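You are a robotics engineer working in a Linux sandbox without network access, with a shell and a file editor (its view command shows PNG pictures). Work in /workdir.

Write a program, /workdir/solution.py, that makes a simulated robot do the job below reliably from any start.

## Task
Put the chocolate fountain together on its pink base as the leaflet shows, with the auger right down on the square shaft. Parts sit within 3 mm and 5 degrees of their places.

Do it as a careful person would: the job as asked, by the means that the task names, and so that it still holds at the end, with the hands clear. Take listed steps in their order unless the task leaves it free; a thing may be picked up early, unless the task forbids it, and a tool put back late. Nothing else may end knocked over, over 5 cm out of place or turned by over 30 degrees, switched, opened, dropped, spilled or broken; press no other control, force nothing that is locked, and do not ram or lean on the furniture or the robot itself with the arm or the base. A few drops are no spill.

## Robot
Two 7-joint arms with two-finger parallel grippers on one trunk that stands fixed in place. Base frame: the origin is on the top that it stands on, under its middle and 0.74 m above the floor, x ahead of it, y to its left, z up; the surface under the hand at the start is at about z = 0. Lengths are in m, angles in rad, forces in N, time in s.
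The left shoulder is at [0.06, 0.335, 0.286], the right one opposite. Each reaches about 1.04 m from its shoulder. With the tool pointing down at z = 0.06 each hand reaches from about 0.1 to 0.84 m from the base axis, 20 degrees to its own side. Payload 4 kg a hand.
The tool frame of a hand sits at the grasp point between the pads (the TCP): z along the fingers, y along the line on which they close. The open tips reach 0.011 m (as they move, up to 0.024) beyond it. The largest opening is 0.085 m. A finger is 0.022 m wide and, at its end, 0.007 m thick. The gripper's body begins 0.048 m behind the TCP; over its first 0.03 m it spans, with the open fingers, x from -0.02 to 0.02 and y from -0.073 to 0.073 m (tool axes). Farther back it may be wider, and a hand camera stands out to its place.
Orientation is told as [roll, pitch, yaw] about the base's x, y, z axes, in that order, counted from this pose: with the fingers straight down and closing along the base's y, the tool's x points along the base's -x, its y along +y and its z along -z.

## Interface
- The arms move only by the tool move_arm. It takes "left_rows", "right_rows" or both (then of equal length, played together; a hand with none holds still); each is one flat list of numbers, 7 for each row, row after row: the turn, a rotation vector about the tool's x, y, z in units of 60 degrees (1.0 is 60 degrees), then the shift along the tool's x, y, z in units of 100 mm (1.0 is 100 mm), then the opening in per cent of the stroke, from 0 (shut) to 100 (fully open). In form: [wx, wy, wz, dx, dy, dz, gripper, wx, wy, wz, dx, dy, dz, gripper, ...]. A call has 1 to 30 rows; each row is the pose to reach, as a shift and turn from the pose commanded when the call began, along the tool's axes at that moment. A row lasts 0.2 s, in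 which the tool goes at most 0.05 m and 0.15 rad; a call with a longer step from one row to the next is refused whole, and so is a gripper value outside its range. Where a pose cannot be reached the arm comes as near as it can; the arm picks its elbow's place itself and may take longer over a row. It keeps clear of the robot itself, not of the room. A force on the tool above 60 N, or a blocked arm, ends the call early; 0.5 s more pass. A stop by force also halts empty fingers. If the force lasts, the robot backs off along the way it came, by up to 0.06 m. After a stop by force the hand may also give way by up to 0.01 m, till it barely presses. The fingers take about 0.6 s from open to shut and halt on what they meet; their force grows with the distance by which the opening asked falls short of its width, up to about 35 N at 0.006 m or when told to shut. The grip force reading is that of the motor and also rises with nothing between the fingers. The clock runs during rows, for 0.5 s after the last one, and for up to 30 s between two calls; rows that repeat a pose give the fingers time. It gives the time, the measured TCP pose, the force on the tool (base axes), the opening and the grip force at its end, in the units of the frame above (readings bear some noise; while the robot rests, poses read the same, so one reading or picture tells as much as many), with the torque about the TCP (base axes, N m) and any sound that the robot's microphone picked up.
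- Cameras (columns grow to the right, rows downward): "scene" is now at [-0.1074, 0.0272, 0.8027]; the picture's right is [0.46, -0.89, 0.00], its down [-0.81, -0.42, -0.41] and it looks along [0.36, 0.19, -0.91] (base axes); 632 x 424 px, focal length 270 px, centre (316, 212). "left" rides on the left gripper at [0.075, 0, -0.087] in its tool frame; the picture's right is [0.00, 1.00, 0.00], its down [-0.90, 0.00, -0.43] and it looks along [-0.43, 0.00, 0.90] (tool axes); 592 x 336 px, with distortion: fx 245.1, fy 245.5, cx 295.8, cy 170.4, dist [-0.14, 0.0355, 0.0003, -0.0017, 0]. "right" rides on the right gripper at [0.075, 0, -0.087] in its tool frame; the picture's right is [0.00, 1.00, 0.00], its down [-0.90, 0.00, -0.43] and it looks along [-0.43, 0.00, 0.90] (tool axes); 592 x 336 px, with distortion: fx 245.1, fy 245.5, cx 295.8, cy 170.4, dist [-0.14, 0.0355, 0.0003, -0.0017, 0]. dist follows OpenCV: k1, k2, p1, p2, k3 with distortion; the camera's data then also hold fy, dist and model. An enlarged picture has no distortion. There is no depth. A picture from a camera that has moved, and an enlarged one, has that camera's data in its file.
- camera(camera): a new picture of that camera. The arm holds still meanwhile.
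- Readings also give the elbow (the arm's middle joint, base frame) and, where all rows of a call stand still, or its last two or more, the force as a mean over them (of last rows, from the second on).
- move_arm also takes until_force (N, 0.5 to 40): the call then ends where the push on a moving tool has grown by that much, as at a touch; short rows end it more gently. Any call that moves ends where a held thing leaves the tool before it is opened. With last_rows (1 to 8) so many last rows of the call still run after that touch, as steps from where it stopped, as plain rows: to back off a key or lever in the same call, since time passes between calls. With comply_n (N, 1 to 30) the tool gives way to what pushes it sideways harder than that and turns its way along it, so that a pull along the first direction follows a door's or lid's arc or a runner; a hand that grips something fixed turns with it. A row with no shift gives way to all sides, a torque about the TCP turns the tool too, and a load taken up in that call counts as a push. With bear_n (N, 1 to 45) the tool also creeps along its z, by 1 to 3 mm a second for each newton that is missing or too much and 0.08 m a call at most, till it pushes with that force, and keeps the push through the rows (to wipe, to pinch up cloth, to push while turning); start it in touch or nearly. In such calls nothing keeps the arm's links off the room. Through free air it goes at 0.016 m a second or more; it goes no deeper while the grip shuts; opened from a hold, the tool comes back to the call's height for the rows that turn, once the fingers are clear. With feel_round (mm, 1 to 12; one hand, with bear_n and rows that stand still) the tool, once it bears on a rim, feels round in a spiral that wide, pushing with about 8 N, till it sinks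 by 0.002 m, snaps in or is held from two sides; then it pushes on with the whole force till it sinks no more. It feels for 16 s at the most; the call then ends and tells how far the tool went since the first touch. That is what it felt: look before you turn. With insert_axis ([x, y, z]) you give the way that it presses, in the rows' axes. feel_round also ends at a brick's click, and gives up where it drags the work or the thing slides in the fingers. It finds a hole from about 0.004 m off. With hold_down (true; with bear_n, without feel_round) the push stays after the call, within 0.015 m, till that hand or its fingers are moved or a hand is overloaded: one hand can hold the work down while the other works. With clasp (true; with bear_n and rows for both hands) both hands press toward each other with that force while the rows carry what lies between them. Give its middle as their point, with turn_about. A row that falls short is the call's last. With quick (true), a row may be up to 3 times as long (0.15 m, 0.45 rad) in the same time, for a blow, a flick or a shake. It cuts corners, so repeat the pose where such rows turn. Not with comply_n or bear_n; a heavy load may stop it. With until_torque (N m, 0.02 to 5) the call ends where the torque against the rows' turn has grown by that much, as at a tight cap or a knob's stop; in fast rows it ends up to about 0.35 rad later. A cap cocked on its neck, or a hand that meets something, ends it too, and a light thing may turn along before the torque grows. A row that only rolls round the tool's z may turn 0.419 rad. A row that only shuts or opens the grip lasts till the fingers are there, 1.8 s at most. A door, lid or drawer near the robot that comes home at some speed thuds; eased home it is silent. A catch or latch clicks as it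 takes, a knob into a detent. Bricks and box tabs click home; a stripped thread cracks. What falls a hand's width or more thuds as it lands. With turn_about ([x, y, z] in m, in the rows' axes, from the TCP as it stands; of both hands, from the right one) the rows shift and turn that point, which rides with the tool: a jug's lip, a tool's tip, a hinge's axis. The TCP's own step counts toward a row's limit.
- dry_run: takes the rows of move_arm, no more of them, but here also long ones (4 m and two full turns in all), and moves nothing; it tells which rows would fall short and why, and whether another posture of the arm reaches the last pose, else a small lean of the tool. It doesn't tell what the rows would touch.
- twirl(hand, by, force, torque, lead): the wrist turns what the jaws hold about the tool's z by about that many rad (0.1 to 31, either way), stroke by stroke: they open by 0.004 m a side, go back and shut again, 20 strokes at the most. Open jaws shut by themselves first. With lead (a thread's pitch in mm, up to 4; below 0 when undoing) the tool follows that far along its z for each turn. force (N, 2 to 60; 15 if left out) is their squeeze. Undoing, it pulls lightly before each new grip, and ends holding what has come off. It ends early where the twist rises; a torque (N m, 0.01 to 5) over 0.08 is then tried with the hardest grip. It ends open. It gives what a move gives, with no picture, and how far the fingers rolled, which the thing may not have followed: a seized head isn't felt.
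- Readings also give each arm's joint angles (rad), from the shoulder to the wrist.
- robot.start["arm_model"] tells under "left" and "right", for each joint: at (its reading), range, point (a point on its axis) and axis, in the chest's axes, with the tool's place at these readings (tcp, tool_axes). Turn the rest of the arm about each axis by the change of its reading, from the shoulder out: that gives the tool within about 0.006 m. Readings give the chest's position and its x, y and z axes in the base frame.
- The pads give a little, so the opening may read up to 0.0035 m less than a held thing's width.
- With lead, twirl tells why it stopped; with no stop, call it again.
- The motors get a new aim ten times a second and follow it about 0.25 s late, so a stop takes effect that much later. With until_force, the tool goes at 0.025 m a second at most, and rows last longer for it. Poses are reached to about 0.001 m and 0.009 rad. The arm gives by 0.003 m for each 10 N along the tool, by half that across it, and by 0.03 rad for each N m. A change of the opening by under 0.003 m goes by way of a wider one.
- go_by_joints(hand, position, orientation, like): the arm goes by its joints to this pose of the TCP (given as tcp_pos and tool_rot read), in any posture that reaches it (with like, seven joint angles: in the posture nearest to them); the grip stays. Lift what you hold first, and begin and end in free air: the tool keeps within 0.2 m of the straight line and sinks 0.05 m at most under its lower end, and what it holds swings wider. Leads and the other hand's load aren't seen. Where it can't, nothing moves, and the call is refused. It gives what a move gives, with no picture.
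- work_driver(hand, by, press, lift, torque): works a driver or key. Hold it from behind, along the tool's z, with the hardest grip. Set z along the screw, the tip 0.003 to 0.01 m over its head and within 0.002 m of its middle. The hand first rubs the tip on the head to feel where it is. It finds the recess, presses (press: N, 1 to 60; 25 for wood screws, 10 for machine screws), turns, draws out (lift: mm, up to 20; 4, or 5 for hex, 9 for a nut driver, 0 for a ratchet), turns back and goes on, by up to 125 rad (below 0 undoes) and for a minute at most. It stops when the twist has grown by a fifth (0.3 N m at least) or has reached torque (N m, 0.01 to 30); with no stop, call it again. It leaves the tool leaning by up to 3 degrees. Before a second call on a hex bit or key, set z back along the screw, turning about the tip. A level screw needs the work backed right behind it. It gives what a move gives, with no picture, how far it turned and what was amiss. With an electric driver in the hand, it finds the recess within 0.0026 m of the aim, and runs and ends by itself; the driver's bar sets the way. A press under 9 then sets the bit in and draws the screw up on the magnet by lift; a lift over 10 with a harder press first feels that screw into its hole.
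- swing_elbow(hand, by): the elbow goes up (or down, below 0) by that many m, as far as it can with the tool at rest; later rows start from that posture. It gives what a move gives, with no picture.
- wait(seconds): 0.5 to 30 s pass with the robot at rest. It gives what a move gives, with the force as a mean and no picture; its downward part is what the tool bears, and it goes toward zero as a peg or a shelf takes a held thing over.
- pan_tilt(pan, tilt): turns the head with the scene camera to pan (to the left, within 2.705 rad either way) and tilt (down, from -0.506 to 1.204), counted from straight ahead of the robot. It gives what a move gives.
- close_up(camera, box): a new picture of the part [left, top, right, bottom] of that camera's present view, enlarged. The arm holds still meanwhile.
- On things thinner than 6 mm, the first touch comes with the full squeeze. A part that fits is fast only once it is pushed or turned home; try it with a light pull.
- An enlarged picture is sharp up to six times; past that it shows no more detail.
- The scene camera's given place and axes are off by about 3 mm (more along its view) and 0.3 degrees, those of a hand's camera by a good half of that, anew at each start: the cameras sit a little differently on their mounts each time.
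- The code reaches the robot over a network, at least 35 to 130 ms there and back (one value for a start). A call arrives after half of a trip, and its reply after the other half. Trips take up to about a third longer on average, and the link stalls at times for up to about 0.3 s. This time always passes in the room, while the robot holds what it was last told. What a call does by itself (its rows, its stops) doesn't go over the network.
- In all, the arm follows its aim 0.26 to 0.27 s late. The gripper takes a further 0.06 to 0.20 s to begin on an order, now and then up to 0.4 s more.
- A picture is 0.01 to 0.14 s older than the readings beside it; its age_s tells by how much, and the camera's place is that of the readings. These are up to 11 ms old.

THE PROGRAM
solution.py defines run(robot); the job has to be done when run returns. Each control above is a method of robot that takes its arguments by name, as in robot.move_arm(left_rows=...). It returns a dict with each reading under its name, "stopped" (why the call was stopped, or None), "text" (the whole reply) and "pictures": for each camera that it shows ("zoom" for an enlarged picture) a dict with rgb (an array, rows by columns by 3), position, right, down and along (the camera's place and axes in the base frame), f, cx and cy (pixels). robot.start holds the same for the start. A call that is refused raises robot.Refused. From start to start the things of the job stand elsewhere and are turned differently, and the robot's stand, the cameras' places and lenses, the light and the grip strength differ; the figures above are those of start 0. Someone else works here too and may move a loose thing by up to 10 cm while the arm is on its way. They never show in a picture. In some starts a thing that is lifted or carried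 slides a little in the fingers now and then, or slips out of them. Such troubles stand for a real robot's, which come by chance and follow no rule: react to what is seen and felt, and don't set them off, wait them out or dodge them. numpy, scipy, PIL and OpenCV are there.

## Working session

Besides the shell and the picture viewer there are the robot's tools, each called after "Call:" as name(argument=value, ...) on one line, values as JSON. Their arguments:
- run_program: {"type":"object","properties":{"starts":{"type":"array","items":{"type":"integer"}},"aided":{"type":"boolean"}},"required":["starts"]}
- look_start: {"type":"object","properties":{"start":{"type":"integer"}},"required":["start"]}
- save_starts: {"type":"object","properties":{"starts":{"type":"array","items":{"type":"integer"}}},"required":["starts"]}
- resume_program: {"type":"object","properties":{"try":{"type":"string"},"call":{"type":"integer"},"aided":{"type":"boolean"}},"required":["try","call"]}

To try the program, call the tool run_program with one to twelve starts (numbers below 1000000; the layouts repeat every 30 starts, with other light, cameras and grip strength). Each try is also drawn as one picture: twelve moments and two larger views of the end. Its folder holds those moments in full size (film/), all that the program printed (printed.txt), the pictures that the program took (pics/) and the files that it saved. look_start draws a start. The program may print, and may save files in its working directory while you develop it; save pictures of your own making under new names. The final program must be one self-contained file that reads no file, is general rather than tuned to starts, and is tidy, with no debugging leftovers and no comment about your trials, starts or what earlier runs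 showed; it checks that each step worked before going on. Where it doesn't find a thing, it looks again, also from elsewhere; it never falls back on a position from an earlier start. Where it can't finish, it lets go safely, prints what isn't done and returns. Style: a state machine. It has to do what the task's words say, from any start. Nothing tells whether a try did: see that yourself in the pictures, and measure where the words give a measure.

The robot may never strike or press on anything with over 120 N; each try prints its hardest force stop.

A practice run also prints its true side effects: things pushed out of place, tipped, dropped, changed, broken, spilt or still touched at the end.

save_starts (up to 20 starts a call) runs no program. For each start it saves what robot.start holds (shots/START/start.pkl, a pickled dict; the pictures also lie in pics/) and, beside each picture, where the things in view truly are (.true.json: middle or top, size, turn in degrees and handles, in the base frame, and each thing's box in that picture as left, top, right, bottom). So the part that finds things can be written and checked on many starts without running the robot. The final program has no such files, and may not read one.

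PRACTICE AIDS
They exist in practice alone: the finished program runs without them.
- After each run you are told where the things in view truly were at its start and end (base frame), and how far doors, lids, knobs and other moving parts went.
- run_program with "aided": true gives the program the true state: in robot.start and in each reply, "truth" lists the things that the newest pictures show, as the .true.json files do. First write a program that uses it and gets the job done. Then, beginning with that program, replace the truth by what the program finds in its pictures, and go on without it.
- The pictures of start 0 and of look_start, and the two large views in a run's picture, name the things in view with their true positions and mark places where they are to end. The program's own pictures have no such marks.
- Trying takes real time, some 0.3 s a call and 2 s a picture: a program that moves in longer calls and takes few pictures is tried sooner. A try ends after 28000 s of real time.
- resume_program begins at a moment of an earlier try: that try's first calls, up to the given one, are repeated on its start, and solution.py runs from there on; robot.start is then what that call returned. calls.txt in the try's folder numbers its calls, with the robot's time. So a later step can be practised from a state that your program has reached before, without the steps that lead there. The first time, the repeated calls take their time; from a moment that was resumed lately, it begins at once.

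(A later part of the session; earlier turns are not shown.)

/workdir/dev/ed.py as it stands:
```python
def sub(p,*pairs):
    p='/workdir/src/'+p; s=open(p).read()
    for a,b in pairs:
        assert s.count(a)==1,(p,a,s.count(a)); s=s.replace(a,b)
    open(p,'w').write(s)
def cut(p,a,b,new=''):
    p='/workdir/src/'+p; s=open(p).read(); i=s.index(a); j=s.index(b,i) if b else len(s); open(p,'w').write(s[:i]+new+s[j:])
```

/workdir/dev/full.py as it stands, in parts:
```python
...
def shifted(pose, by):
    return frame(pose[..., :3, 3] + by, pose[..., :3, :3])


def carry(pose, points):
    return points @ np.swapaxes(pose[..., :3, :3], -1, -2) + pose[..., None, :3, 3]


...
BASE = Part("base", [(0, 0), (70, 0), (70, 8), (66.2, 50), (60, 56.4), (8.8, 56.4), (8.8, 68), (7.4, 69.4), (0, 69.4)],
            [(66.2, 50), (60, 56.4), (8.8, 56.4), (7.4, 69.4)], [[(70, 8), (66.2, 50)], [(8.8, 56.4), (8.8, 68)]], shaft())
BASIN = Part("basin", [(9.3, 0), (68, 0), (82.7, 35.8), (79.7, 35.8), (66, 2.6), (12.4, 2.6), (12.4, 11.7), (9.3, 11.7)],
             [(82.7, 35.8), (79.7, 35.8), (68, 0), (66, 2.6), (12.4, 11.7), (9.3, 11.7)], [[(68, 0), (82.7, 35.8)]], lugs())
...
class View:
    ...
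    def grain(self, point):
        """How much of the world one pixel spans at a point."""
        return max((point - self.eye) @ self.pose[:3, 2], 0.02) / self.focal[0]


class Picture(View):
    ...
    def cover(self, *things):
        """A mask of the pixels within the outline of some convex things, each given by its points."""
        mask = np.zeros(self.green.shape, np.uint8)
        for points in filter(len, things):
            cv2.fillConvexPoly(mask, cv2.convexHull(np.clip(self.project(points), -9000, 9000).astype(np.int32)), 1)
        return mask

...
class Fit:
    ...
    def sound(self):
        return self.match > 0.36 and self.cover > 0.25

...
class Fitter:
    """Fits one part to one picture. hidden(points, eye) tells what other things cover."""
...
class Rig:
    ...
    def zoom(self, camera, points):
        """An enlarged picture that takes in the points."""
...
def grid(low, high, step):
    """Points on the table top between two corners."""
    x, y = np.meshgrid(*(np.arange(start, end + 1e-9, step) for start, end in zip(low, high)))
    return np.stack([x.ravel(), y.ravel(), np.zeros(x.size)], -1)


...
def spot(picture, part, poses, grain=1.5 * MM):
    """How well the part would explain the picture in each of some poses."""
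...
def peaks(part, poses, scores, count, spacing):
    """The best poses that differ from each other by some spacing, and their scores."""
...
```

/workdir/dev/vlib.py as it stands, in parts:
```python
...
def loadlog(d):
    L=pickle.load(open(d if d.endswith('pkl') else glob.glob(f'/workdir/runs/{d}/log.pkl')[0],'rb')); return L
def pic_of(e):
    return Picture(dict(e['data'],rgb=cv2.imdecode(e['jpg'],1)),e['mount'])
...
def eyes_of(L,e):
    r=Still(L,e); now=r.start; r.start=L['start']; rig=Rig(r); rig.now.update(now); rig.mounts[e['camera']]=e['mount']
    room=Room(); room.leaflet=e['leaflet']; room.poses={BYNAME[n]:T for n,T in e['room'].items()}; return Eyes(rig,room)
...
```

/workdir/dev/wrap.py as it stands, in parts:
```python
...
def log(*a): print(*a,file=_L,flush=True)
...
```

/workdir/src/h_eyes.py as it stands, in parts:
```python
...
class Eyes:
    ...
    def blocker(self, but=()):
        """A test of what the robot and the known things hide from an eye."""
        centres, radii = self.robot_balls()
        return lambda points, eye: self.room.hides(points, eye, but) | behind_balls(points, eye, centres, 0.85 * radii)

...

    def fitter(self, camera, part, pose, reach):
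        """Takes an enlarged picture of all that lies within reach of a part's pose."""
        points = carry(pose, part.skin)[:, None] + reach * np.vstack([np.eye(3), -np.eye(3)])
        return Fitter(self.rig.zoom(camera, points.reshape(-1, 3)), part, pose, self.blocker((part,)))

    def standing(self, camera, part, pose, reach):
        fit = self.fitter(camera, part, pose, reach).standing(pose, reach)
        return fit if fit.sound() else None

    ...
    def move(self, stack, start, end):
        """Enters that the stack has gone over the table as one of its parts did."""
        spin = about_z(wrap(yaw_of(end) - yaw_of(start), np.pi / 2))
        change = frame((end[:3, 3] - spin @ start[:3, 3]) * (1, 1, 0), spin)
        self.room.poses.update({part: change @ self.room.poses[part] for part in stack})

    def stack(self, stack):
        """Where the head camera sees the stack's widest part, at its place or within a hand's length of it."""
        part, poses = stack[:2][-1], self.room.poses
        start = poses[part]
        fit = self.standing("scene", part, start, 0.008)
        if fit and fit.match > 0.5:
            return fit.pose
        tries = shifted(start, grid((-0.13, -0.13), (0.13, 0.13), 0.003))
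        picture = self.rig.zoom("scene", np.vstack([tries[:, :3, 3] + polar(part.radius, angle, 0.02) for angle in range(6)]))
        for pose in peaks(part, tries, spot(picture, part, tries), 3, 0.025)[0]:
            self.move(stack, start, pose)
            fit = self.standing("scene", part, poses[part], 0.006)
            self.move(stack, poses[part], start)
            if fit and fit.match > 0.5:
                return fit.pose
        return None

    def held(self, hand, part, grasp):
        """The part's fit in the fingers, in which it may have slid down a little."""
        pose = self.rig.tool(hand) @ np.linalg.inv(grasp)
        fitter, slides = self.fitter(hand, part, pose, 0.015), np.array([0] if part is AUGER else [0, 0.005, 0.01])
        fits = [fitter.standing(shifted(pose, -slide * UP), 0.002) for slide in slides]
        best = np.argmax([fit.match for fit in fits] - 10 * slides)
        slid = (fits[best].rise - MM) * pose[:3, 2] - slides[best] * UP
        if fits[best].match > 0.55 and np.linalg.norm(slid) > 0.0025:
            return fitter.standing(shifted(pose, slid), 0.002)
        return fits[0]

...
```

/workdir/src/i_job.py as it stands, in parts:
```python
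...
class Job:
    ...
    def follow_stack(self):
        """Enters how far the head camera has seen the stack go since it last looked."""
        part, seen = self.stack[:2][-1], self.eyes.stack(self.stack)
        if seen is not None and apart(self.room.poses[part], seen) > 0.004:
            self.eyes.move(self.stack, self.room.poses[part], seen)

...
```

Call:
run_program(starts=[0,1,2,3,4,5,6,7,9,10,11,12], aided=true)

```text
start 0: the program ran to its end; ended at 938 s after 376 calls; force stops 0; side effects: none; picture: runs/027_start0/film.png
truly, at the start (base frame, m): fountain base middle [0.147, 0.201, 0.042], turned -1.0 degrees; fountain basin middle [0.224, 0.433, 0.018], turned 81.0 degrees; fountain auger middle [0.376, 0.555, 0.083], turned -59.0 degrees; fountain tower middle [0.307, 0.249, 0.078], turned -26.0 degrees; large fountain tier middle [0.26, 0.042, 0.018], turned -97.0 degrees; middle fountain tier middle [0.295, -0.145, 0.016], turned -124.0 degrees; small fountain tier middle [0.114, -0.229, 0.015], turned -2.0 degrees; fountain crown middle [0.175, 0.661, 0.014], turned -137.0 degrees; auger stabiliser middle [0.351, 0.171, 0.017], turned 17.0 degrees; leaflet middle [0.599, 0.272, 0.133], turned -89.0 degrees
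truly, at the end (base frame, m): fountain base middle [0.147, 0.201, 0.042], turned -1.0 degrees; fountain basin middle [0.147, 0.201, 0.074], turned 55.0 degrees; fountain auger middle [0.147, 0.201, 0.152], turned 1.0 degrees; fountain tower middle [0.146, 0.201, 0.138], turned 138.0 degrees; large fountain tier middle [0.146, 0.201, 0.118], turned -99.0 degrees; middle fountain tier middle [0.146, 0.201, 0.154], turned -114.0 degrees; small fountain tier middle [0.146, 0.202, 0.187], turned -65.0 degrees; fountain crown middle [0.146, 0.201, 0.219], turned 138.0 degrees; auger stabiliser middle [0.145, 0.201, 0.235], turned 47.0 degrees
The fountain is together.
done 8 real 0 inj 1

start 1: the program ran to its end; ended at 1066 s after 465 calls; force stops 0; side effects: none; picture: runs/027_start1/film.png
truly, at the start (base frame, m): fountain base middle [0.303, 0.123, 0.042], turned -82.0 degrees; fountain basin middle [0.265, 0.33, 0.018], turned -92.0 degrees; fountain auger middle [0.343, 0.543, 0.083], turned -92.0 degrees; fountain tower middle [0.406, 0.506, 0.078], turned -5.0 degrees; large fountain tier middle [0.131, 0.053, 0.018], turned -12.0 degrees; middle fountain tier middle [0.093, -0.158, 0.016], turned 64.0 degrees; small fountain tier middle [0.314, -0.387, 0.015], turned 143.0 degrees; fountain crown middle [0.47, 0.363, 0.014], turned -2.0 degrees; auger stabiliser middle [0.249, -0.225, 0.017], turned 1.0 degrees; leaflet middle [0.578, 0.083, 0.133], turned -102.0 degrees
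truly, at the end (base frame, m): fountain base middle [0.303, 0.123, 0.042], turned -82.0 degrees; fountain basin middle [0.303, 0.123, 0.074], turned -102.0 degrees; fountain auger middle [0.303, 0.123, 0.152], turned -170.0 degrees; fountain tower middle [0.303, 0.123, 0.138], turned -34.0 degrees; large fountain tier middle [0.303, 0.123, 0.118], turned -26.0 degrees; middle fountain tier middle [0.303, 0.124, 0.154], turned -5.0 degrees; small fountain tier middle [0.302, 0.123, 0.187], turned -52.0 degrees; fountain crown middle [0.302, 0.123, 0.219], turned -76.0 degrees; auger stabiliser middle [0.302, 0.123, 0.235], turned 71.0 degrees
The fountain is together.
done 8 real 1 inj 1

start 2: the program ran to its end; ended at 1115 s after 489 calls; force stops 0; side effects: none; picture: runs/027_start2/film.png
truly, at the start (base frame, m): fountain base middle [0.243, 0.269, 0.042], turned -59.0 degrees; fountain basin middle [0.235, 0.508, 0.018], turned -179.0 degrees; fountain auger middle [0.148, 0.625, 0.083], turned -71.0 degrees; fountain tower middle [0.444, 0.518, 0.078], turned -142.0 degrees; large fountain tier middle [0.205, 0.077, 0.018], turned -90.0 degrees; middle fountain tier middle [0.359, 0.0, 0.016], turned 89.0 degrees; small fountain tier middle [0.171, -0.297, 0.015], turned 103.0 degrees; auger stabiliser middle [0.414, -0.232, 0.017], turned 115.0 degrees; leaflet middle [0.585, 0.209, 0.133], turned -85.0 degrees
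truly, at the end (base frame, m): fountain base middle [0.243, 0.269, 0.042], turned -59.0 degrees; fountain basin middle [0.244, 0.269, 0.074], turned -128.0 degrees; fountain auger middle [0.243, 0.269, 0.152], turned -147.0 degrees; fountain tower middle [0.244, 0.269, 0.138], turned -149.0 degrees; large fountain tier middle [0.244, 0.269, 0.118], turned -36.0 degrees; middle fountain tier middle [0.244, 0.27, 0.154], turned 73.0 degrees; small fountain tier middle [0.245, 0.269, 0.187], turned 106.0 degrees; fountain crown middle [0.244, 0.269, 0.219], turned -104.0 degrees; auger stabiliser middle [0.244, 0.269, 0.235], turned 117.0 degrees
The fountain is together.
done 8 real 0 inj 1

start 3: the program ran to its end; ended at 882 s after 380 calls; force stops 0; side effects: none; picture: runs/027_start3/film.png
truly, at the start (base frame, m): fountain base middle [0.15, 0.152, 0.042], turned 176.0 degrees; fountain basin middle [0.346, 0.211, 0.018], turned 12.0 degrees; fountain tower middle [0.379, 0.379, 0.078], turned -118.0 degrees; large fountain tier middle [0.359, 0.023, 0.018], turned -171.0 degrees; middle fountain tier middle [0.485, -0.19, 0.016], turned 3.0 degrees; small fountain tier middle [0.223, -0.376, 0.015], turned -39.0 degrees; fountain crown middle [0.369, 0.538, 0.014], turned -6.0 degrees; auger stabiliser middle [0.353, -0.103, 0.017], turned 174.0 degrees; leaflet middle [0.574, 0.119, 0.133], turned -86.0 degrees
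truly, at the end (base frame, m): fountain base middle [0.15, 0.152, 0.042], turned 176.0 degrees; fountain basin middle [0.15, 0.152, 0.074], turned 38.0 degrees; fountain auger middle [0.15, 0.153, 0.152], turned 175.0 degrees; fountain tower middle [0.15, 0.152, 0.138], turned 114.0 degrees; large fountain tier middle [0.15, 0.153, 0.118], turned 139.0 degrees; middle fountain tier middle [0.15, 0.152, 0.154], turned 40.0 degrees; small fountain tier middle [0.15, 0.152, 0.187], turned -168.0 degrees; fountain crown middle [0.151, 0.152, 0.219], turned -33.0 degrees; auger stabiliser middle [0.151, 0.151, 0.235], turned -138.0 degrees
The fountain is together.
done 8 real 0 inj 1

start 4: the program ran to its end; ended at 747 s after 310 calls; force stops 0; side effects: none; picture: runs/027_start4/film.png
truly, at the start (base frame, m): fountain base middle [0.224, 0.008, 0.042], turned 36.0 degrees; fountain basin middle [0.285, 0.2, 0.018], turned -90.0 degrees; fountain auger middle [0.275, 0.43, 0.083], turned -55.0 degrees; fountain tower middle [0.255, 0.505, 0.078], turned -21.0 degrees; large fountain tier middle [0.249, -0.174, 0.018], turned -78.0 degrees; middle fountain tier middle [0.383, -0.259, 0.016], turned -92.0 degrees; small fountain tier middle [0.205, -0.46, 0.015], turned 84.0 degrees; fountain crown middle [0.283, 0.354, 0.014], turned 80.0 degrees; auger stabiliser middle [0.228, -0.357, 0.017], turned 97.0 degrees; leaflet middle [0.543, 0.119, 0.133], turned -106.0 degrees; leaflet middle [0.921, 0.0, 0.133], turned 90.0 degrees
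truly, at the end (base frame, m): fountain base middle [0.224, 0.008, 0.042], turned 36.0 degrees; fountain basin middle [0.224, 0.008, 0.074], turned -68.0 degrees; fountain auger middle [0.224, 0.008, 0.152], turned 39.0 degrees; fountain tower middle [0.223, 0.008, 0.138], turned 31.0 degrees; large fountain tier middle [0.223, 0.008, 0.118], turned -96.0 degrees; middle fountain tier middle [0.223, 0.008, 0.154], turned -64.0 degrees; small fountain tier middle [0.223, 0.007, 0.187], turned 64.0 degrees; fountain crown middle [0.224, 0.008, 0.219], turned 173.0 degrees; auger stabiliser middle [0.223, 0.008, 0.235], turned 90.0 degrees
The fountain is together.
done 8 real 0 inj 1

start 5: the program ran to its end; ended at 1140 s after 687 calls; force stops 0; side effects: none; picture: runs/027_start5/film.png
truly, at the start (base frame, m): fountain base middle [0.175, -0.168, 0.042], turned 46.0 degrees; fountain basin middle [0.27, 0.104, 0.018], turned 165.0 degrees; fountain auger middle [0.29, 0.288, 0.083], turned -93.0 degrees; fountain tower middle [0.142, 0.404, 0.078], turned -85.0 degrees; large fountain tier middle [0.461, -0.475, 0.018], turned -67.0 degrees; middle fountain tier middle [0.215, -0.352, 0.016], turned -169.0 degrees; small fountain tier middle [0.297, -0.53, 0.015], turned -127.0 degrees; fountain crown middle [0.426, 0.353, 0.014], turned 46.0 degrees; auger stabiliser middle [0.37, -0.352, 0.017], turned 166.0 degrees; leaflet middle [0.581, -0.139, 0.133], turned -98.0 degrees
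truly, at the end (base frame, m): fountain base middle [0.175, -0.168, 0.042], turned 46.0 degrees; fountain basin middle [0.37, 0.029, 0.018], turned -126.0 degrees; fountain auger middle [0.29, 0.288, 0.083], turned -93.0 degrees; large fountain tier middle [0.461, -0.475, 0.018], turned -67.0 degrees; middle fountain tier middle [0.215, -0.352, 0.016], turned -169.0 degrees; small fountain tier middle [0.297, -0.53, 0.015], turned -127.0 degrees; fountain crown middle [0.426, 0.353, 0.014], turned 46.0 degrees; auger stabiliser middle [0.37, -0.352, 0.017], turned 166.0 degrees
Stopped: no progress at 'prepare'. Not put on: basin, auger, tower, large tier, middle tier, small tier, crown, stabiliser.
done 0 real 1 inj 0

start 6: the program ran to its end; ended at 1567 s after 696 calls; force stops 0; side effects: none; picture: runs/027_start6/film.png
truly, at the start (base frame, m): fountain base middle [0.276, 0.145, 0.042], turned -156.0 degrees; fountain basin middle [0.359, 0.378, 0.018], turned -172.0 degrees; fountain auger middle [0.224, 0.454, 0.083], turned -72.0 degrees; fountain tower middle [0.396, 0.546, 0.078], turned 94.0 degrees; large fountain tier middle [0.274, -0.045, 0.018], turned -104.0 degrees; middle fountain tier middle [0.082, -0.166, 0.016], turned -148.0 degrees; small fountain tier middle [0.348, -0.217, 0.015], turned 97.0 degrees; auger stabiliser middle [0.246, -0.326, 0.017], turned 107.0 degrees; leaflet middle [0.567, 0.009, 0.133], turned -99.0 degrees
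truly, at the end (base frame, m): fountain base middle [0.276, 0.145, 0.042], turned -156.0 degrees; fountain basin middle [0.277, 0.144, 0.074], turned 70.0 degrees; fountain auger middle [0.276, 0.144, 0.152], turned -63.0 degrees; fountain tower middle [0.276, 0.144, 0.138], turned -152.0 degrees; large fountain tier middle [0.277, 0.143, 0.118], turned -98.0 degrees; middle fountain tier middle [0.275, 0.144, 0.154], turned 127.0 degrees; small fountain tier middle [0.275, 0.144, 0.187], turned 62.0 degrees; fountain crown middle [0.275, 0.144, 0.219], turned 46.0 degrees; auger stabiliser middle [0.275, 0.143, 0.235], turned -179.0 degrees
The fountain is together.
done 8 real 0 inj 1

start 7: the program ran to its end; ended at 1102 s after 633 calls; force stops 0; side effects: none; picture: runs/027_start7/film.png
truly, at the start (base frame, m): fountain base middle [0.267, 0.04, 0.042], turned -71.0 degrees; fountain basin middle [0.22, 0.24, 0.018], turned 90.0 degrees; fountain auger middle [0.353, 0.459, 0.083], turned -119.0 degrees; fountain tower middle [0.202, 0.405, 0.078], turned 122.0 degrees; large fountain tier middle [0.213, -0.183, 0.018], turned 134.0 degrees; middle fountain tier middle [0.433, -0.224, 0.016], turned -98.0 degrees; small fountain tier middle [0.235, -0.462, 0.015], turned -73.0 degrees; fountain crown middle [0.417, 0.04, 0.014], turned -147.0 degrees; auger stabiliser middle [0.354, -0.1, 0.017], turned 153.0 degrees; leaflet middle [0.577, 0.068, 0.133], turned -91.0 degrees
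truly, at the end (base frame, m): fountain base middle [0.267, 0.04, 0.042], turned -71.0 degrees; fountain basin middle [0.35, 0.22, 0.018], turned -110.0 degrees; fountain auger middle [0.353, 0.459, 0.083], turned -119.0 degrees; fountain tower middle [0.202, 0.405, 0.078], turned 122.0 degrees; large fountain tier middle [0.213, -0.183, 0.018], turned 134.0 degrees; middle fountain tier middle [0.433, -0.224, 0.016], turned -98.0 degrees; small fountain tier middle [0.235, -0.462, 0.015], turned -73.0 degrees; fountain crown middle [0.417, 0.04, 0.014], turned -147.0 degrees; auger stabiliser middle [0.354, -0.1, 0.017], turned 153.0 degrees
Stopped: no progress at 'prepare'. Not put on: basin, auger, tower, large tier, middle tier, small tier, crown, stabiliser.
done 0 real 1 inj 0

start 9: the program ran to its end; ended at 1612 s after 821 calls; force stops 0; side effects: none; picture: runs/027_start9/film.png
truly, at the start (base frame, m): fountain base middle [0.178, -0.139, 0.042], turned 120.0 degrees; fountain basin middle [0.181, 0.151, 0.018], turned 54.0 degrees; fountain auger middle [0.307, 0.395, 0.083], turned -73.0 degrees; fountain tower middle [0.217, 0.341, 0.078], turned 45.0 degrees; large fountain tier middle [0.361, -0.152, 0.018], turned -83.0 degrees; middle fountain tier middle [0.444, -0.309, 0.016], turned 70.0 degrees; small fountain tier middle [0.316, -0.464, 0.015], turned -56.0 degrees; fountain crown middle [0.4, 0.274, 0.014], turned -81.0 degrees; auger stabiliser middle [0.358, 0.051, 0.017], turned -59.0 degrees; leaflet middle [0.571, -0.002, 0.133], turned -89.0 degrees
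truly, at the end (base frame, m): fountain base middle [0.178, -0.139, 0.042], turned 120.0 degrees; fountain basin middle [0.178, -0.14, 0.074], turned 96.0 degrees; fountain auger middle [0.179, -0.14, 0.152], turned -58.0 degrees; fountain tower middle [0.178, -0.14, 0.138], turned -96.0 degrees; large fountain tier middle [0.178, -0.141, 0.118], turned -34.0 degrees; middle fountain tier middle [0.179, -0.14, 0.154], turned 90.0 degrees; small fountain tier middle [0.179, -0.14, 0.187], turned -7.0 degrees; fountain crown middle [0.179, -0.14, 0.219], turned 162.0 degrees; auger stabiliser middle [0.18, -0.142, 0.235], turned -77.0 degrees
The fountain is together.
done 8 real 3 inj 1

start 10: the program ran to its end; ended at 706 s after 294 calls; force stops 0; side effects: none; picture: runs/027_start10/film.png
truly, at the start (base frame, m): fountain base middle [0.212, -0.056, 0.042], turned -6.0 degrees; fountain basin middle [0.242, 0.121, 0.018], turned -88.0 degrees; fountain auger middle [0.17, 0.319, 0.083], turned -79.0 degrees; fountain tower middle [0.444, 0.262, 0.078], turned 35.0 degrees; large fountain tier middle [0.179, -0.223, 0.018], turned 93.0 degrees; middle fountain tier middle [0.194, -0.377, 0.016], turned 28.0 degrees; small fountain tier middle [0.356, -0.313, 0.015], turned 72.0 degrees; fountain crown middle [0.327, 0.314, 0.014], turned 97.0 degrees; auger stabiliser middle [0.363, -0.036, 0.017], turned -57.0 degrees; leaflet middle [0.532, -0.062, 0.133], turned -85.0 degrees
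truly, at the end (base frame, m): fountain base middle [0.212, -0.056, 0.042], turned -6.0 degrees; fountain basin middle [0.212, -0.055, 0.074], turned -100.0 degrees; fountain auger middle [0.213, -0.055, 0.152], turned -97.0 degrees; fountain tower middle [0.213, -0.054, 0.138], turned -52.0 degrees; large fountain tier middle [0.213, -0.055, 0.118], turned 92.0 degrees; middle fountain tier middle [0.213, -0.055, 0.154], turned 4.0 degrees; small fountain tier middle [0.213, -0.055, 0.187], turned 97.0 degrees; fountain crown middle [0.213, -0.054, 0.219], turned 87.0 degrees; auger stabiliser middle [0.212, -0.055, 0.235], turned -76.0 degrees
The fountain is together.
done 8 real 0 inj 1

start 11: the program ran to its end; ended at 798 s after 339 calls; force stops 0; side effects: none; picture: runs/027_start11/film.png
truly, at the start (base frame, m): fountain base middle [0.438, -0.059, 0.042], turned 168.0 degrees; fountain basin middle [0.499, -0.308, 0.018], turned -118.0 degrees; fountain auger middle [0.325, -0.364, 0.083], turned 107.0 degrees; fountain tower middle [0.347, -0.55, 0.078], turned 56.0 degrees; large fountain tier middle [0.424, 0.135, 0.018], turned 107.0 degrees; middle fountain tier middle [0.298, 0.367, 0.016], turned 122.0 degrees; small fountain tier middle [0.453, 0.32, 0.015], turned 38.0 degrees; fountain crown middle [0.265, -0.434, 0.014], turned -51.0 degrees; auger stabiliser middle [0.242, 0.235, 0.017], turned 30.0 degrees; leaflet middle [0.194, -0.028, 0.133], turned 93.0 degrees
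truly, at the end (base frame, m): fountain base middle [0.438, -0.059, 0.042], turned 168.0 degrees; fountain basin middle [0.438, -0.06, 0.074], turned -75.0 degrees; fountain auger middle [0.438, -0.06, 0.152], turned 169.0 degrees; fountain tower middle [0.437, -0.061, 0.138], turned 106.0 degrees; large fountain tier middle [0.436, -0.062, 0.118], turned 108.0 degrees; middle fountain tier middle [0.437, -0.061, 0.154], turned 54.0 degrees; small fountain tier middle [0.436, -0.061, 0.187], turned -16.0 degrees; fountain crown middle [0.436, -0.06, 0.219], turned -106.0 degrees; auger stabiliser middle [0.437, -0.06, 0.235], turned 21.0 degrees
The fountain is together.
done 8 real 0 inj 1

start 12: the program ran to its end; ended at 1167 s after 435 calls; force stops 0; side effects: none; picture: runs/027_start12/film.png
truly, at the start (base frame, m): fountain base middle [0.243, -0.105, 0.042], turned -94.0 degrees; fountain basin middle [0.274, 0.108, 0.018], turned 94.0 degrees; fountain auger middle [0.154, 0.25, 0.083], turned -118.0 degrees; fountain tower middle [0.403, 0.251, 0.078], turned -70.0 degrees; large fountain tier middle [0.29, -0.269, 0.018], turned -94.0 degrees; middle fountain tier middle [0.163, -0.432, 0.016], turned -105.0 degrees; small fountain tier middle [0.459, -0.377, 0.015], turned -7.0 degrees; fountain crown middle [0.194, 0.358, 0.014], turned -105.0 degrees; auger stabiliser middle [0.407, -0.048, 0.017], turned 11.0 degrees; leaflet middle [0.582, -0.085, 0.133], turned -80.0 degrees
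truly, at the end (base frame, m): fountain base middle [0.243, -0.105, 0.042], turned -94.0 degrees; fountain basin middle [0.244, -0.106, 0.074], turned 136.0 degrees; fountain auger middle [0.243, -0.105, 0.152], turned -93.0 degrees; fountain tower middle [0.243, -0.105, 0.138], turned 97.0 degrees; large fountain tier middle [0.243, -0.105, 0.118], turned -75.0 degrees; middle fountain tier middle [0.243, -0.104, 0.154], turned -124.0 degrees; small fountain tier middle [0.244, -0.105, 0.187], turned 56.0 degrees; fountain crown middle [0.242, -0.104, 0.219], turned -84.0 degrees; auger stabiliser middle [0.243, -0.104, 0.235], turned 11.0 degrees
The fountain is together.
done 8 real 0 inj 1
```

```bash
cd /workdir; for s in 5 7; do echo == $s; awk '/gauge basin/{p=1} p' runs/027_start$s/log.txt | cut -c1-170 | head -42; done
```

```text
== 5
#55 t152 cpu48 gauge basin right
   [19] standing right base m0.82 c1.00 r0.35 dz-0.1 [ 175.09 -168.73   -0.  ] y128 l0.0 T[175, -168, 42] z0 y46 l0
#56 t152 cpu49 approach basin right
   [20] standing right basin m0.91 c0.99 r0.50 dz0.8 [270.71 104.08   0.12] y166 l0.0 T[270, 104, 18] z0 y165 l0
   [21] standing right basin m0.82 c0.91 r0.48 dz0.8 [271.13 104.01   0.13] y164 l0.0 T[270, 104, 18] z0 y165 l0
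#64 t174 cpu52 take basin right
   [22] standing scene base m0.72 c1.00 r0.51 dz-2.6 [ 175.65 -168.52   -0.06] y134 l0.0 T[175, -168, 42] z0 y46 l0
   #66 move_arm right t177 F[-0.8 -1.5  1.3] M[ 0.05 -0.05 -0.02] o59.1 [270.96 103.21   0.55] y164 l0.2 
#66 t177 cpu53 bring basin right
   nominal [ 176.7  -168.17   97.77] y-161 l0.6 mid [ 176.87 -168.22  115.67] T[176, -168, 115] z97 y-160 l0 o59.1
#67 t185 cpu55 align basin right
   [23] held right basin SLIDESEARCH m0.61 c0.73 r0.45 dz0.3 [ 176.75 -168.92   97.78] y-159 l0.6 T[176, -169, 115] z97 y-160 l0
   [24] standing scene base NONE m0.61 c0.17 r0.02 dz0.0 [ 183.45 -173.84   -1.41] y128 l0.0 T[175, -168, 42] z0 y46 l0
   [25] standing scene base m0.55 c0.36 r0.00 dz-0.2 [ 161.59 -159.83   -0.01] y128 l0.0 T[175, -168, 42] z0 y46 l0
#71 t185 cpu59 insert basin right
   #72 move_arm right t191 F[ 0.7  0.3 -1.7] M[ 0.   -0.03  0.  ] o59.1 [ 161.06 -160.04   97.98] y-159 l0.5 
   #73 move_arm right t192 F[-0.6  0.1 -1.7] M[ 0.01  0.02 -0.02] o59.1 [ 161.36 -160.64   90.78] y-159 l0.5 
   #74 move_arm right t193 F[ 0.6 -0.3 -2.1] M[ 0.01 -0.02 -0.02] o59.1 [ 161.26 -159.64   90.28] y-159 l0.5 
   #75 move_arm right t195 F[ 0.6 -0.7  0.7] M[-0.05 -0.05 -0.01] o59.1 [ 160.76 -158.34   84.68] y-159 l0.5 ["stopped in row 8 (right hand): TOUCH"]
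   #76 move_arm right t196 F[-0.3 -0.1 -2. ] M[ 0.01 -0.03  0.02] o59.1 [ 160.86 -159.84   88.18] y-159 l0.5 
   #77 move_arm right t197 F[-0.4 -0.1 -1.8] M[-0.02 -0.02  0.  ] o59.1 [ 160.85 -159.72   88.08] y-159 l0.6 
   #78 move_arm right t198 F[ 0.5  0.1 -1.5] M[0.06 0.02 0.  ] o59.1 [ 162.25 -159.12   88.78] y-159 l0.6 
   #79 move_arm right t199 F[-0.7  0.4 -2.2] M[ 0.02 -0.01  0.01] o59.1 [ 162.05 -159.22   89.28] y-159 l0.6 
   #80 move_arm right t200 F[0.  0.2 0.4] M[ 0.01 -0.03  0.01] o59.1 [ 161.76 -160.74   84.78] y-159 l0.5 ["stopped in row 6 (right hand): TOUCH"]
   #81 move_arm right t201 F[ 0.5 -0.2 -1.5] M[-0.02  0.   -0.03] o59.1 [ 162.66 -160.94   89.38] y-159 l0.5 
   #82 move_arm right t202 F[ 0.  -0.8 -1.8] M[-0.03  0.   -0.04] o59.1 [ 162.56 -159.94   88.58] y-159 l0.5 
   #83 move_arm right t204 F[-0.3 -0.5  0.5] M[-0.05 -0.05 -0.01] o59.1 [ 162.09 -158.95   84.47] y-159 l0.5 ["stopped in row 7 (right hand): TOUCH"]
   #84 move_arm right t205 F[ 0.3 -0.3 -2.1] M[-0.01  0.03  0.  ] o59.1 [ 163.09 -158.86   89.27] y-159 l0.5 
   #85 move_arm right t206 F[-0.1 -0.3 -2.1] M[-0.04 -0.01  0.01] o59.1 [ 162.29 -158.86   88.67] y-159 l0.5 
   #86 move_arm right t208 F[-1.1 -0.4  0.5] M[-0.04 -0.04  0.  ] o59.1 [ 161.54 -159.48   84.48] y-159 l0.6 ["stopped in row 6 (right hand): TOUCH"]
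   #87 move_arm right t209 F[-0.2 -0.1 -1.7] M[0.01 0.   0.03] o59.1 [ 162.47 -159.31   89.17] y-159 l0.5 
   #88 move_arm right t209 F[-0.2  0.9 -1.8] M[ 0.   -0.02 -0.01] o59.1 [ 160.07 -159.21   89.27] y-159 l0.5 
   #89 move_arm right t210 F[-0.2  0.1 -2.6] M[-0.03  0.01 -0.04] o59.1 [ 161.19 -157.86   88.87] y-159 l0.5 
   #90 move_arm right t211 F[-0.3  1.6 -3.4] M[-0.03 -0.05  0.  ] o59.1 [ 161.07 -157.91   88.87] y-159 l0.5 
   #91 move_arm right t213 F[-0.4 -0.5 -0.3] M[-0.03 -0.04  0.02] o59.1 [ 160.29 -158.26   84.27] y-159 l0.5 ["stopped in row 6 (right hand): TOUCH"]
   #92 move_arm right t214 F[-0.7 -0.3 -1.5] M[ 0.   -0.02 -0.04] o59.1 [ 160.87 -157.91   89.27] y-159 l0.5 
   #93 move_arm right t214 F[-0.8  0.1 -1.2] M[-0.01 -0.01  0.  ] o59.1 [ 158.69 -159.46   88.07] y-159 l0.5 
   #94 move_arm right t215 F[-0.8  0.  -1.9] M[ 0.01  0.01 -0.02] o59.1 [ 159.57 -160.31   88.97] y-159 l0.5 
   #95 move_arm right t217 F[ 0.8  0.2 -0.2] M[-0.06 -0.07 -0.02] o59.1 [ 160.79 -159.46   84.27] y-159 l0.5 ["stopped in row 6 (right hand): TOUCH"]
   #96 move_arm right t218 F[-0.1 -0.7 -2.3] M[ 0.02 -0.05  0.  ] o59.1 [ 160.37 -160.01   88.57] y-159 l0.5 
   #97 move_arm right t219 F[ 0.1  0.5 -2.1] M[-0.01 -0.04  0.  ] o59.1 [ 160.37 -161.21   88.07] y-159 l0.5 
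   #98 move_arm right t221 F[ 1.  -0.1 -0.1] M[-0.04 -0.03  0.06] o59.1 [ 160.89 -160.96   84.47] y-159 l0.5 ["stopped in row 6 (right hand): TOUCH"]
== 7
#46 t123 cpu43 gauge basin right
   [17] standing right base m0.88 c1.00 r0.38 dz-0.0 [267.04  40.07  -0.  ] y-74 l0.0 T[267, 40, 42] z0 y-71 l0
#47 t123 cpu44 approach basin right
   [18] standing right basin m0.88 c1.00 r0.60 dz0.9 [220.18 239.66   0.09] y-91 l0.0 T[220, 240, 18] z0 y90 l0
   [19] standing right basin m0.80 c0.94 r0.58 dz0.7 [220.15 239.44   0.11] y-90 l0.0 T[220, 240, 18] z0 y90 l0
#55 t153 cpu48 take basin right
   [20] standing scene base m0.60 c1.00 r0.57 dz-1.5 [267.45  40.2   -0.04] y14 l0.0 T[267, 40, 42] z0 y-71 l0
   #57 move_arm right t156 F[ 0.2 -0.3  0.1] M[ 0.11 -0.02 -0.03] o58.5 [220.16 240.18   0.41] y-90 l0.1 
#57 t156 cpu49 bring basin right
   nominal [267.41  39.55  98.21] y-91 l0.1 mid [267.45  39.55 116.11] T[267, 40, 116] z98 y89 l0 o58.5
#58 t164 cpu50 align basin right
   [21] held right basin SLIDESEARCH m0.65 c0.76 r0.31 dz0.6 [267.44  39.93  98.22] y-90 l0.1 T[267, 40, 116] z98 y89 l0
   [22] standing scene base m0.38 c0.25 r0.00 dz-2.8 [267.56  40.09  -0.07] y-74 l0.0 T[267, 40, 42] z0 y-71 l0
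   [23] standing scene base m0.57 c0.43 r0.00 dz-2.5 [248.36  38.18  -0.06] y-74 l0.0 T[267, 40, 42] z0 y-71 l0
#62 t164 cpu56 insert basin right
   #63 move_arm right t172 F[ 0.2  0.5 -2.2] M[ 0.01  0.   -0.03] o58.5 [248.24  38.51  98.32] y-90 l0.1 
   #64 move_arm right t174 F[-0.2 -0.7 -2.2] M[ 0.01 -0.03  0.01] o58.5 [248.64  38.11  91.62] y-90 l0.1 
   #65 move_arm right t176 F[ 0.6 -0.2 -1.9] M[ 0.01  0.   -0.01] o58.5 [248.64  37.91  84.52] y-90 l0.1 ["stopped in row 8 (right hand): TOUCH"]
   #66 move_arm right t177 F[ 0.1 -0.1 -2.1] M[-0.04  0.   -0.01] o58.5 [248.64  38.61  88.12] y-90 l0.1 
   #67 move_arm right t179 F[ 0.1 -0.2 -3.1] M[0.   0.01 0.  ] o58.5 [247.64  38.91  84.42] y-90 l0.1 ["stopped in row 7 (right hand): TOUCH"]
   #68 move_arm right t180 F[-0.2  0.6 -2.8] M[-0.01 -0.01 -0.01] o58.5 [248.74  39.06  88.52] y-90 l0.1 
   #69 move_arm right t181 F[-0.1  0.2 -1.9] M[-0.01  0.02  0.  ] o58.5 [249.44  37.76  88.72] y-90 l0.1 
   #70 move_arm right t183 F[-0.1 -0.2 -2.1] M[ 0.   -0.02  0.  ] o58.5 [249.24  37.71  84.52] y-90 l0.1 ["stopped in row 6 (right hand): TOUCH"]
   #71 move_arm right t184 F[-0.1 -0.2 -1.4] M[0.01 0.   0.02] o58.5 [249.14  37.66  87.82] y-90 l0.1 
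   #72 move_arm right t185 F[ 0.7  0.2 -1.5] M[0.02 0.03 0.03] o58.5 [249.24  39.01  88.42] y-90 l0.1 
   #73 move_arm right t187 F[-0.5 -0.3 -2.3] M[ 0.    0.04 -0.01] o58.5 [249.14  39.21  84.42] y-90 l0.1 ["stopped in row 7 (right hand): TOUCH"]
   #74 move_arm right t188 F[-0.5 -0.1 -1.8] M[-0.01 -0.04 -0.04] o58.5 [248.04  39.41  88.02] y-90 l0.1 
   #75 move_arm right t189 F[ 0.   0.1 -2.3] M[ 0.   -0.01 -0.01] o58.5 [249.44  39.31  84.42] y-90 l0.1 ["stopped in row 5 (right hand): TOUCH"]
   #76 move_arm right t190 F[-0.4  0.1 -1.9] M[ 0.01 -0.01 -0.01] o58.5 [249.24  39.46  87.72] y-90 l0.1 
   #77 move_arm right t191 F[ 0.1 -0.7 -2.7] M[0.01 0.02 0.05] o58.5 [246.84  39.21  88.22] y-90 l0.1 
   #78 move_arm right t192 F[ 0.5 -0.6 -2. ] M[-0.01  0.   -0.03] o58.5 [246.94  38.31  87.72] y-90 l0.1 
   #79 move_arm right t194 F[-0.6  0.2 -1.9] M[ 0.01 -0.02 -0.03] o58.5 [247.14  37.41  84.52] y-90 l0.1 ["stopped in row 7 (right hand): TOUCH"]
   #80 move_arm right t195 F[-0.3  0.7 -1.8] M[ 0.04 -0.01  0.01] o58.5 [247.24  38.06  88.92] y-90 l0.1 
   #81 move_arm right t196 F[-0.3  1.  -1.9] M[ 0.01 -0.01  0.  ] o58.5 [247.44  36.81  87.72] y-90 l0.1 
   #82 move_arm right t198 F[-0.6  0.  -1.5] M[ 0.01 -0.03  0.01] o58.5 [247.44  37.11  84.32] y-90 l0.1 ["stopped in row 6 (right hand): TOUCH"]
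   #83 move_arm right t199 F[ 0.   0.6 -2.1] M[ 0.   -0.04 -0.01] o58.5 [247.24  36.21  87.72] y-90 l0.1 
   #84 move_arm right t200 F[-0.5  0.2 -2. ] M[0.01 0.02 0.  ] o58.5 [249.44  37.11  87.72] y-90 l0.1 
   #85 move_arm right t201 F[-0.1 -0.2 -1.8] M[ 0.01 -0.01 -0.01] o58.5 [249.54  37.61  84.52] y-90 l0.1 ["stopped in row 5 (right hand): TOUCH"]
   #86 move_arm right t202 F[ 0.  -0.3 -1.5] M[0.01 0.   0.01] o58.5 [249.44  37.56  88.72] y-90 l0.1 
   #87 move_arm right t203 F[-0.2  0.6 -1.9] M[-0.01  0.04 -0.01] o58.5 [251.54  38.01  88.52] y-90 l0.1 
   #88 move_arm right t205 F[ 0.  -0.1 -1.9] M[-0.01  0.02  0.01] o58.5 [251.14  38.91  84.22] y-90 l0.1 ["stopped in row 7 (right hand): TOUCH"]
   #89 move_arm right t206 F[-0.8  0.  -2.7] M[0.   0.02 0.04] o58.5 [251.24  38.76  88.72] y-90 l0.1 
```

```bash
cd /workdir; for f in runs/02[014567]_start*/log.txt; do awk -v f=$f '/^#/{st=$0} /MOVED/{print f, "|", st, "|", $0}' $f; done | cut -c6-190 | head -40; grep -h "REAL DROP" runs/027*/log.txt | cut -c1-120
```

```text
020_start0/log.txt | #23 t46 cpu21 calibrate basin None |    !! MOVED base [0.147, 0.201, 0.042] -> [0.201, 0.184, 0.042] 0
020_start0/log.txt | #29 t62 cpu24 find basin None |    !! MOVED base [0.203, 0.183, 0.042] -> [0.21, 0.181, 0.042] 0
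021_start2/log.txt | #28 t56 cpu33 calibrate basin None |    !! MOVED base [0.243, 0.269, 0.042] -> [0.186, 0.242, 0.042] 0
021_start5/log.txt | #35 t61 cpu29 calibrate basin None |    !! MOVED base [0.175, -0.168, 0.042] -> [0.237, -0.199, 0.042] 0
021_start6/log.txt | #23 t50 cpu25 calibrate basin None |    !! MOVED base [0.276, 0.145, 0.042] -> [0.195, 0.183, 0.042] 0
024_start10/log.txt | #106 t286 cpu90 take tower right |    !! MOVED auger [0.213, -0.056, 0.152] -> [0.147, -0.153, 0.088] 118
024_start10/log.txt | #106 t286 cpu90 take tower right |    !! MOVED auger [0.147, -0.153, 0.088] -> [0.142, -0.125, 0.013] 90
024_start2/log.txt | #123 t331 cpu100 take tower left |    !! MOVED auger [0.243, 0.269, 0.152] -> [0.258, 0.156, 0.013] 90
024_start2/log.txt | #165 t423 cpu113 approach stabiliser left |    !! MOVED stabiliser [0.414, -0.232, 0.017] -> [0.345, -0.271, 0.017] 0
024_start3/log.txt | #54 t168 cpu62 approach basin right |    !! MOVED basin [0.346, 0.211, 0.018] -> [0.327, 0.232, 0.018] 0
024_start3/log.txt | #54 t168 cpu62 approach basin right |    !! MOVED basin [0.327, 0.232, 0.018] -> [0.306, 0.256, 0.018] 0
024_start8/log.txt | #33 t64 cpu42 calibrate basin None |    !! MOVED base [0.263, 0.202, 0.042] -> [0.211, 0.195, 0.042] 0
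027_start3/log.txt | #58 t162 cpu55 approach basin right |    !! MOVED basin [0.346, 0.211, 0.018] -> [0.327, 0.232, 0.018] 0
027_start3/log.txt | #58 t162 cpu55 approach basin right |    !! MOVED basin [0.327, 0.232, 0.018] -> [0.305, 0.256, 0.018] 0
   #184 !! REAL DROP tower bring [372.48 428.07  35.28] y-2 l0.4
   #470 !! REAL DROP basin set_down [350.77  29.83  16.09] y2 l0.0
   #319 !! REAL DROP basin remove [291.84  75.04 165.54] y-10 l5.3
   #537 !! REAL DROP tower bring [226.98 283.99  34.32] y143 l0.4
   #699 !! REAL DROP small tier bring [ 343.09 -221.96   84.54] y-155 l0.2
   #754 !! REAL DROP crown bring [356.27 188.05  59.65] y119 l0.1
```

```bash
cd /workdir/dev; python - <<'E'
from ed import sub,cut
cut('h_eyes.py','    def stack(self','    def held(','''    def stack(self, stack, held):
        """Where the head camera sees the stack's widest part, at its place or within a hand's length of it."""
        part, poses = stack[:2][-1], self.room.poses
        start = poses[part]

        def picture(reach):
            taken = self.zoom("scene", part, start, reach)
            width = int(0.01 / taken.grain(start[:3, 3])) | 1
            covered = taken.cover(*(carry(poses[thing], thing.skin) for thing in held))
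            taken.novel -= cv2.dilate(covered, np.ones((width, width)))
            return taken

        fit = Fitter(picture(0.008), part, start, self.blocker((part,))).standing(start, 0.008)
        if fit.sound() and fit.match > 0.5:
            return fit.pose
        wide, tries = picture(0.13), shifted(start, grid((-0.13, -0.13), (0.13, 0.13), 0.003))
        for pose in peaks(part, tries, spot(wide, part, tries), 3, 0.025)[0]:
            self.move(stack, start, pose)
            fit = Fitter(wide, part, pose, self.blocker((part,))).standing(poses[part], 0.006)
            self.move(stack, poses[part], start)
            if fit.sound() and fit.match > 0.45:
                return fit.pose
        return None

''')
cut('h_eyes.py','    def fitter(self','    def standing(','''    def zoom(self, camera, part, pose, reach):
        """An enlarged picture of all that lies within reach of a part's pose."""
        points = carry(pose, part.skin)[:, None] + reach * np.vstack([np.eye(3), -np.eye(3)])
        return self.rig.zoom(camera, points.reshape(-1, 3))

    def fitter(self, camera, part, pose, reach):
        return Fitter(self.zoom(camera, part, pose, reach), part, pose, self.blocker((part,)))

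''')
sub('i_job.py',("self.eyes.stack(self.stack)","self.eyes.stack(self.stack, [self.part] if self.holding else [])"))
E
sh build.sh; cat > t24.py <<'E'
from vlib import *
for d in sorted(glob.glob('/workdir/runs/027*/log.pkl')+glob.glob('/workdir/runs/026*/log.pkl')):
    L=loadlog(d)
    for k,e in enumerate(L['pics']):
        if e['state']=='align' and e['part']=='base' and e['camera']=='scene':
            eyes=eyes_of(L,e); pic=pic_of(e); pose=[a for a in e['args'] if isinstance(a,np.ndarray)][0]
            w=int(.01/pic.grain(pose[:3,3]))|1
            pic.novel-=cv2.dilate(pic.cover(carry(eyes.room.poses[BASIN],BASIN.skin)),np.ones((w,w)))
            f=Fitter(pic,BASE,pose,eyes.blocker((BASE,))).standing(pose,.008)
            print(d.split('/')[3],k,f"old m{e['match']:.2f} err {(e['pose'][:2,3]-e['truth']['centre'][:2])*1000}  new m{f.match:.2f} c{f.cover:.2f} err {(f.pose[:2,3]-e['truth']['centre'][:2])*1000}")
E
python t24.py
```

```text
026_start8 31 old m0.37 err [8.128 3.691]  new m0.32 c0.31 err [-0.548 -1.416]
026_start8 40 old m0.47 err [-0.063 -1.145]  new m0.38 c0.33 err [-0.063 -1.145]
027_start0 22 old m0.63 err [ 0.445 -1.332]  new m0.59 c0.49 err [ 0.445 -1.332]
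027_start1 25 old m0.43 err [-0.201 -2.17 ]  new m0.33 c0.33 err [-1.571 -2.561]
027_start1 26 old m0.41 err [-21.299  -8.858]  new m0.40 c0.47 err [-21.327  -8.903]
027_start1 27 old m0.28 err [ 9.721 -0.786]  new m0.24 c0.28 err [ 8.408 -1.893]
027_start1 28 old m0.79 err [60.055 42.01 ]  new m0.00 c0.22 err [51.535 49.214]
027_start10 31 old m0.72 err [10.174 -1.665]  new m0.10 c0.30 err [-8.157  9.058]
027_start10 32 old m0.27 err [-23.636   1.543]  new m0.47 c0.42 err [-26.235   2.708]
027_start10 33 old m0.88 err [ 12.507 -12.725]  new m0.06 c0.29 err [ -3.833 -17.878]
027_start10 34 old m0.10 err [15.791 11.949]  new m0.06 c0.29 err [ 0.573 20.231]
027_start11 34 old m0.57 err [-0.938 -1.257]  new m0.44 c0.43 err [-0.938 -1.257]
027_start12 22 old m0.46 err [ 5.692 -5.018]  new m0.29 c0.26 err [-0.216 -1.759]
027_start12 23 old m0.28 err [-26.618   5.828]  new m0.26 c0.48 err [-26.618   5.828]
027_start12 24 old m0.50 err [ 7.598 -4.835]  new m0.31 c0.26 err [-1.778 -1.289]
027_start12 25 old m0.46 err [21.897  4.39 ]  new m0.03 c0.27 err [7.916 9.852]
027_start2 28 old m0.44 err [0.313 0.978]  new m0.31 c0.34 err [1.433 1.888]
027_start2 29 old m0.52 err [-17.496 -12.911]  new m0.51 c0.47 err [-17.496 -12.911]
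027_start2 41 old m0.48 err [0.397 0.986]  new m0.33 c0.33 err [-0.095  0.632]
027_start2 42 old m0.29 err [-21.647 -20.506]  new m0.29 c0.52 err [-21.647 -20.506]
027_start2 43 old m0.18 err [9.869 7.103]  new m0.26 c0.26 err [9.757 6.644]
027_start2 44 old m0.00 err [72.602 27.879]  new m0.00 c0.00 err [79.233 38.501]
027_start3 33 old m0.00 err [4.649 7.807]  new m0.18 c0.25 err [-7.575 -9.394]
027_start3 34 old m0.36 err [-16.396 -13.297]  new m0.44 c0.39 err [-20.938 -18.435]
027_start3 35 old m1.00 err [ 2.013 16.604]  new m0.14 c0.24 err [-11.103   4.634]
027_start3 36 old m0.00 err [13.373 30.209]  new m0.01 c0.20 err [ 0.443 37.651]
027_start4 22 old m0.54 err [8.747 1.141]  new m0.03 c0.24 err [ 1.211 -8.791]
027_start4 23 old m0.29 err [-23.76  -2.45]  new m0.26 c0.42 err [-23.76  -2.45]
027_start4 24 old m0.12 err [ 8.214 -6.132]  new m0.06 c0.30 err [ -2.743 -11.879]
027_start4 25 old m0.58 err [53.036 27.355]  new m0.00 c0.19 err [57.558 31.923]
027_start5 24 old m0.61 err [ 8.453 -5.842]  new m0.20 c0.28 err [-5.973 -0.143]
027_start5 25 old m0.55 err [-13.414   8.171]  new m0.35 c0.41 err [-18.362   8.585]
027_start5 37 old m0.58 err [ 7.586 -5.383]  new m0.17 c0.28 err [-7.106  1.835]
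027_start5 38 old m0.56 err [-13.485   8.226]  new m0.51 c0.37 err [-13.398   8.15 ]
027_start5 50 old m0.67 err [ 7.949 -4.962]  new m0.13 c0.31 err [-11.306  -0.579]
027_start5 51 old m0.59 err [-13.479   8.244]  new m0.36 c0.39 err [-18.392   8.781]
027_start5 63 old m0.48 err [12.037 -2.365]  new m0.13 c0.26 err [-7.332  0.918]
027_start5 64 old m0.62 err [-13.491   8.223]  new m0.57 c0.34 err [-13.491   8.223]
027_start5 75 old m0.49 err [ 8.527 -4.563]  new m0.15 c0.29 err [-6.396  1.346]
027_start5 76 old m0.58 err [-13.489   8.245]  new m0.52 c0.37 err [-13.393   8.1  ]
027_start5 88 old m0.61 err [ 7.611 -5.337]  new m0.12 c0.31 err [-11.181   0.782]
027_start5 89 old m0.58 err [-13.485   8.232]  new m0.26 c0.42 err [-19.146  14.734]
027_start6 22 old m0.41 err [1.538 0.939]  new m0.28 c0.29 err [2.171 1.193]
027_start6 23 old m0.54 err [-18.265  -6.712]  new m0.22 c0.47 err [-21.898 -13.092]
027_start6 35 old m0.44 err [1.544 1.   ]  new m0.29 c0.28 err [0.942 0.891]
027_start6 36 old m0.52 err [-18.274  -6.713]  new m0.44 c0.50 err [-25.584 -14.192]
027_start6 48 old m0.42 err [1.517 0.955]  new m0.28 c0.30 err [2.707 1.417]
027_start6 49 old m0.52 err [-18.272  -6.713]  new m0.44 c0.52 err [-25.705 -14.258]
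027_start6 61 old m0.45 err [0.352 0.616]  new m0.37 c0.25 err [0.352 0.616]
027_start6 62 old m0.49 err [-18.065  -6.549]  new m0.43 c0.41 err [-28.665  -7.313]
027_start6 63 old m0.28 err [11.393  4.21 ]  new m0.27 c0.17 err [10.479  2.285]
027_start6 64 old m0.47 err [  52.926 -113.91 ]  new m0.52 c0.03 err [  54.578 -106.842]
027_start7 22 old m0.38 err [0.56  0.089]  new m0.28 c0.25 err [1.717 0.233]
027_start7 23 old m0.57 err [-18.637  -1.816]  new m0.47 c0.43 err [-18.637  -1.816]
027_start7 35 old m0.49 err [8.988 0.716]  new m0.24 c0.24 err [-0.544 -0.045]
027_start7 36 old m0.56 err [-18.619  -1.844]  new m0.26 c0.46 err [-27.756  -4.72 ]
027_start7 48 old m0.50 err [8.985 0.234]  new m0.27 c0.24 err [0.585 0.11 ]
027_start7 49 old m0.52 err [-18.757  -1.839]  new m0.24 c0.45 err [-25.14  -5.  ]
027_start7 59 old m0.43 err [8.978 0.516]  new m0.26 c0.24 err [-0.55  -0.058]
027_start7 60 old m0.57 err [-18.575  -1.82 ]  new m0.28 c0.46 err [-26.015  -3.806]
027_start7 72 old m0.34 err [8.401 0.507]  new m0.29 c0.25 err [1.144 0.165]
027_start7 73 old m0.60 err [-18.755  -1.839]  new m0.49 c0.43 err [-18.697  -1.84 ]
027_start7 85 old m0.47 err [ 8.817 -1.037]  new m0.27 c0.25 err [0.033 0.032]
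027_start7 86 old m0.58 err [-18.623  -1.807]  new m0.29 c0.46 err [-27.098   0.699]
027_start9 22 old m0.50 err [ 5.118 -2.911]  new m0.14 c0.32 err [-14.454   4.88 ]
027_start9 23 old m0.56 err [-16.03    7.798]  new m0.26 c0.41 err [-22.05   13.655]
027_start9 35 old m0.75 err [ 8.509 -0.213]  new m0.17 c0.29 err [-14.326   4.743]
027_start9 36 old m0.59 err [-16.018   7.842]  new m0.47 c0.40 err [-27.203   8.557]
027_start9 48 old m0.59 err [ 6.89  -3.765]  new m0.08 c0.29 err [-11.545   0.897]
027_start9 49 old m0.57 err [-16.056   7.8  ]  new m0.45 c0.42 err [-27.224   8.55 ]
027_start9 61 old m0.79 err [ 6.151 -4.001]  new m0.16 c0.31 err [-13.938   5.393]
027_start9 62 old m0.61 err [-15.984   7.773]  new m0.32 c0.38 err [-20.919   7.677]
027_start9 74 old m0.58 err [9.542 0.188]  new m0.08 c0.29 err [-12.128   1.133]
027_start9 75 old m0.29 err [-21.694   8.387]  new m0.46 c0.42 err [-27.121   8.515]
027_start9 76 old m0.17 err [ -1.793 -16.465]  new m0.11 c0.33 err [-17.335 -11.299]
027_start9 77 old m0.47 err [  6.527 -27.196]  new m0.02 c0.18 err [  2.365 -32.815]
```

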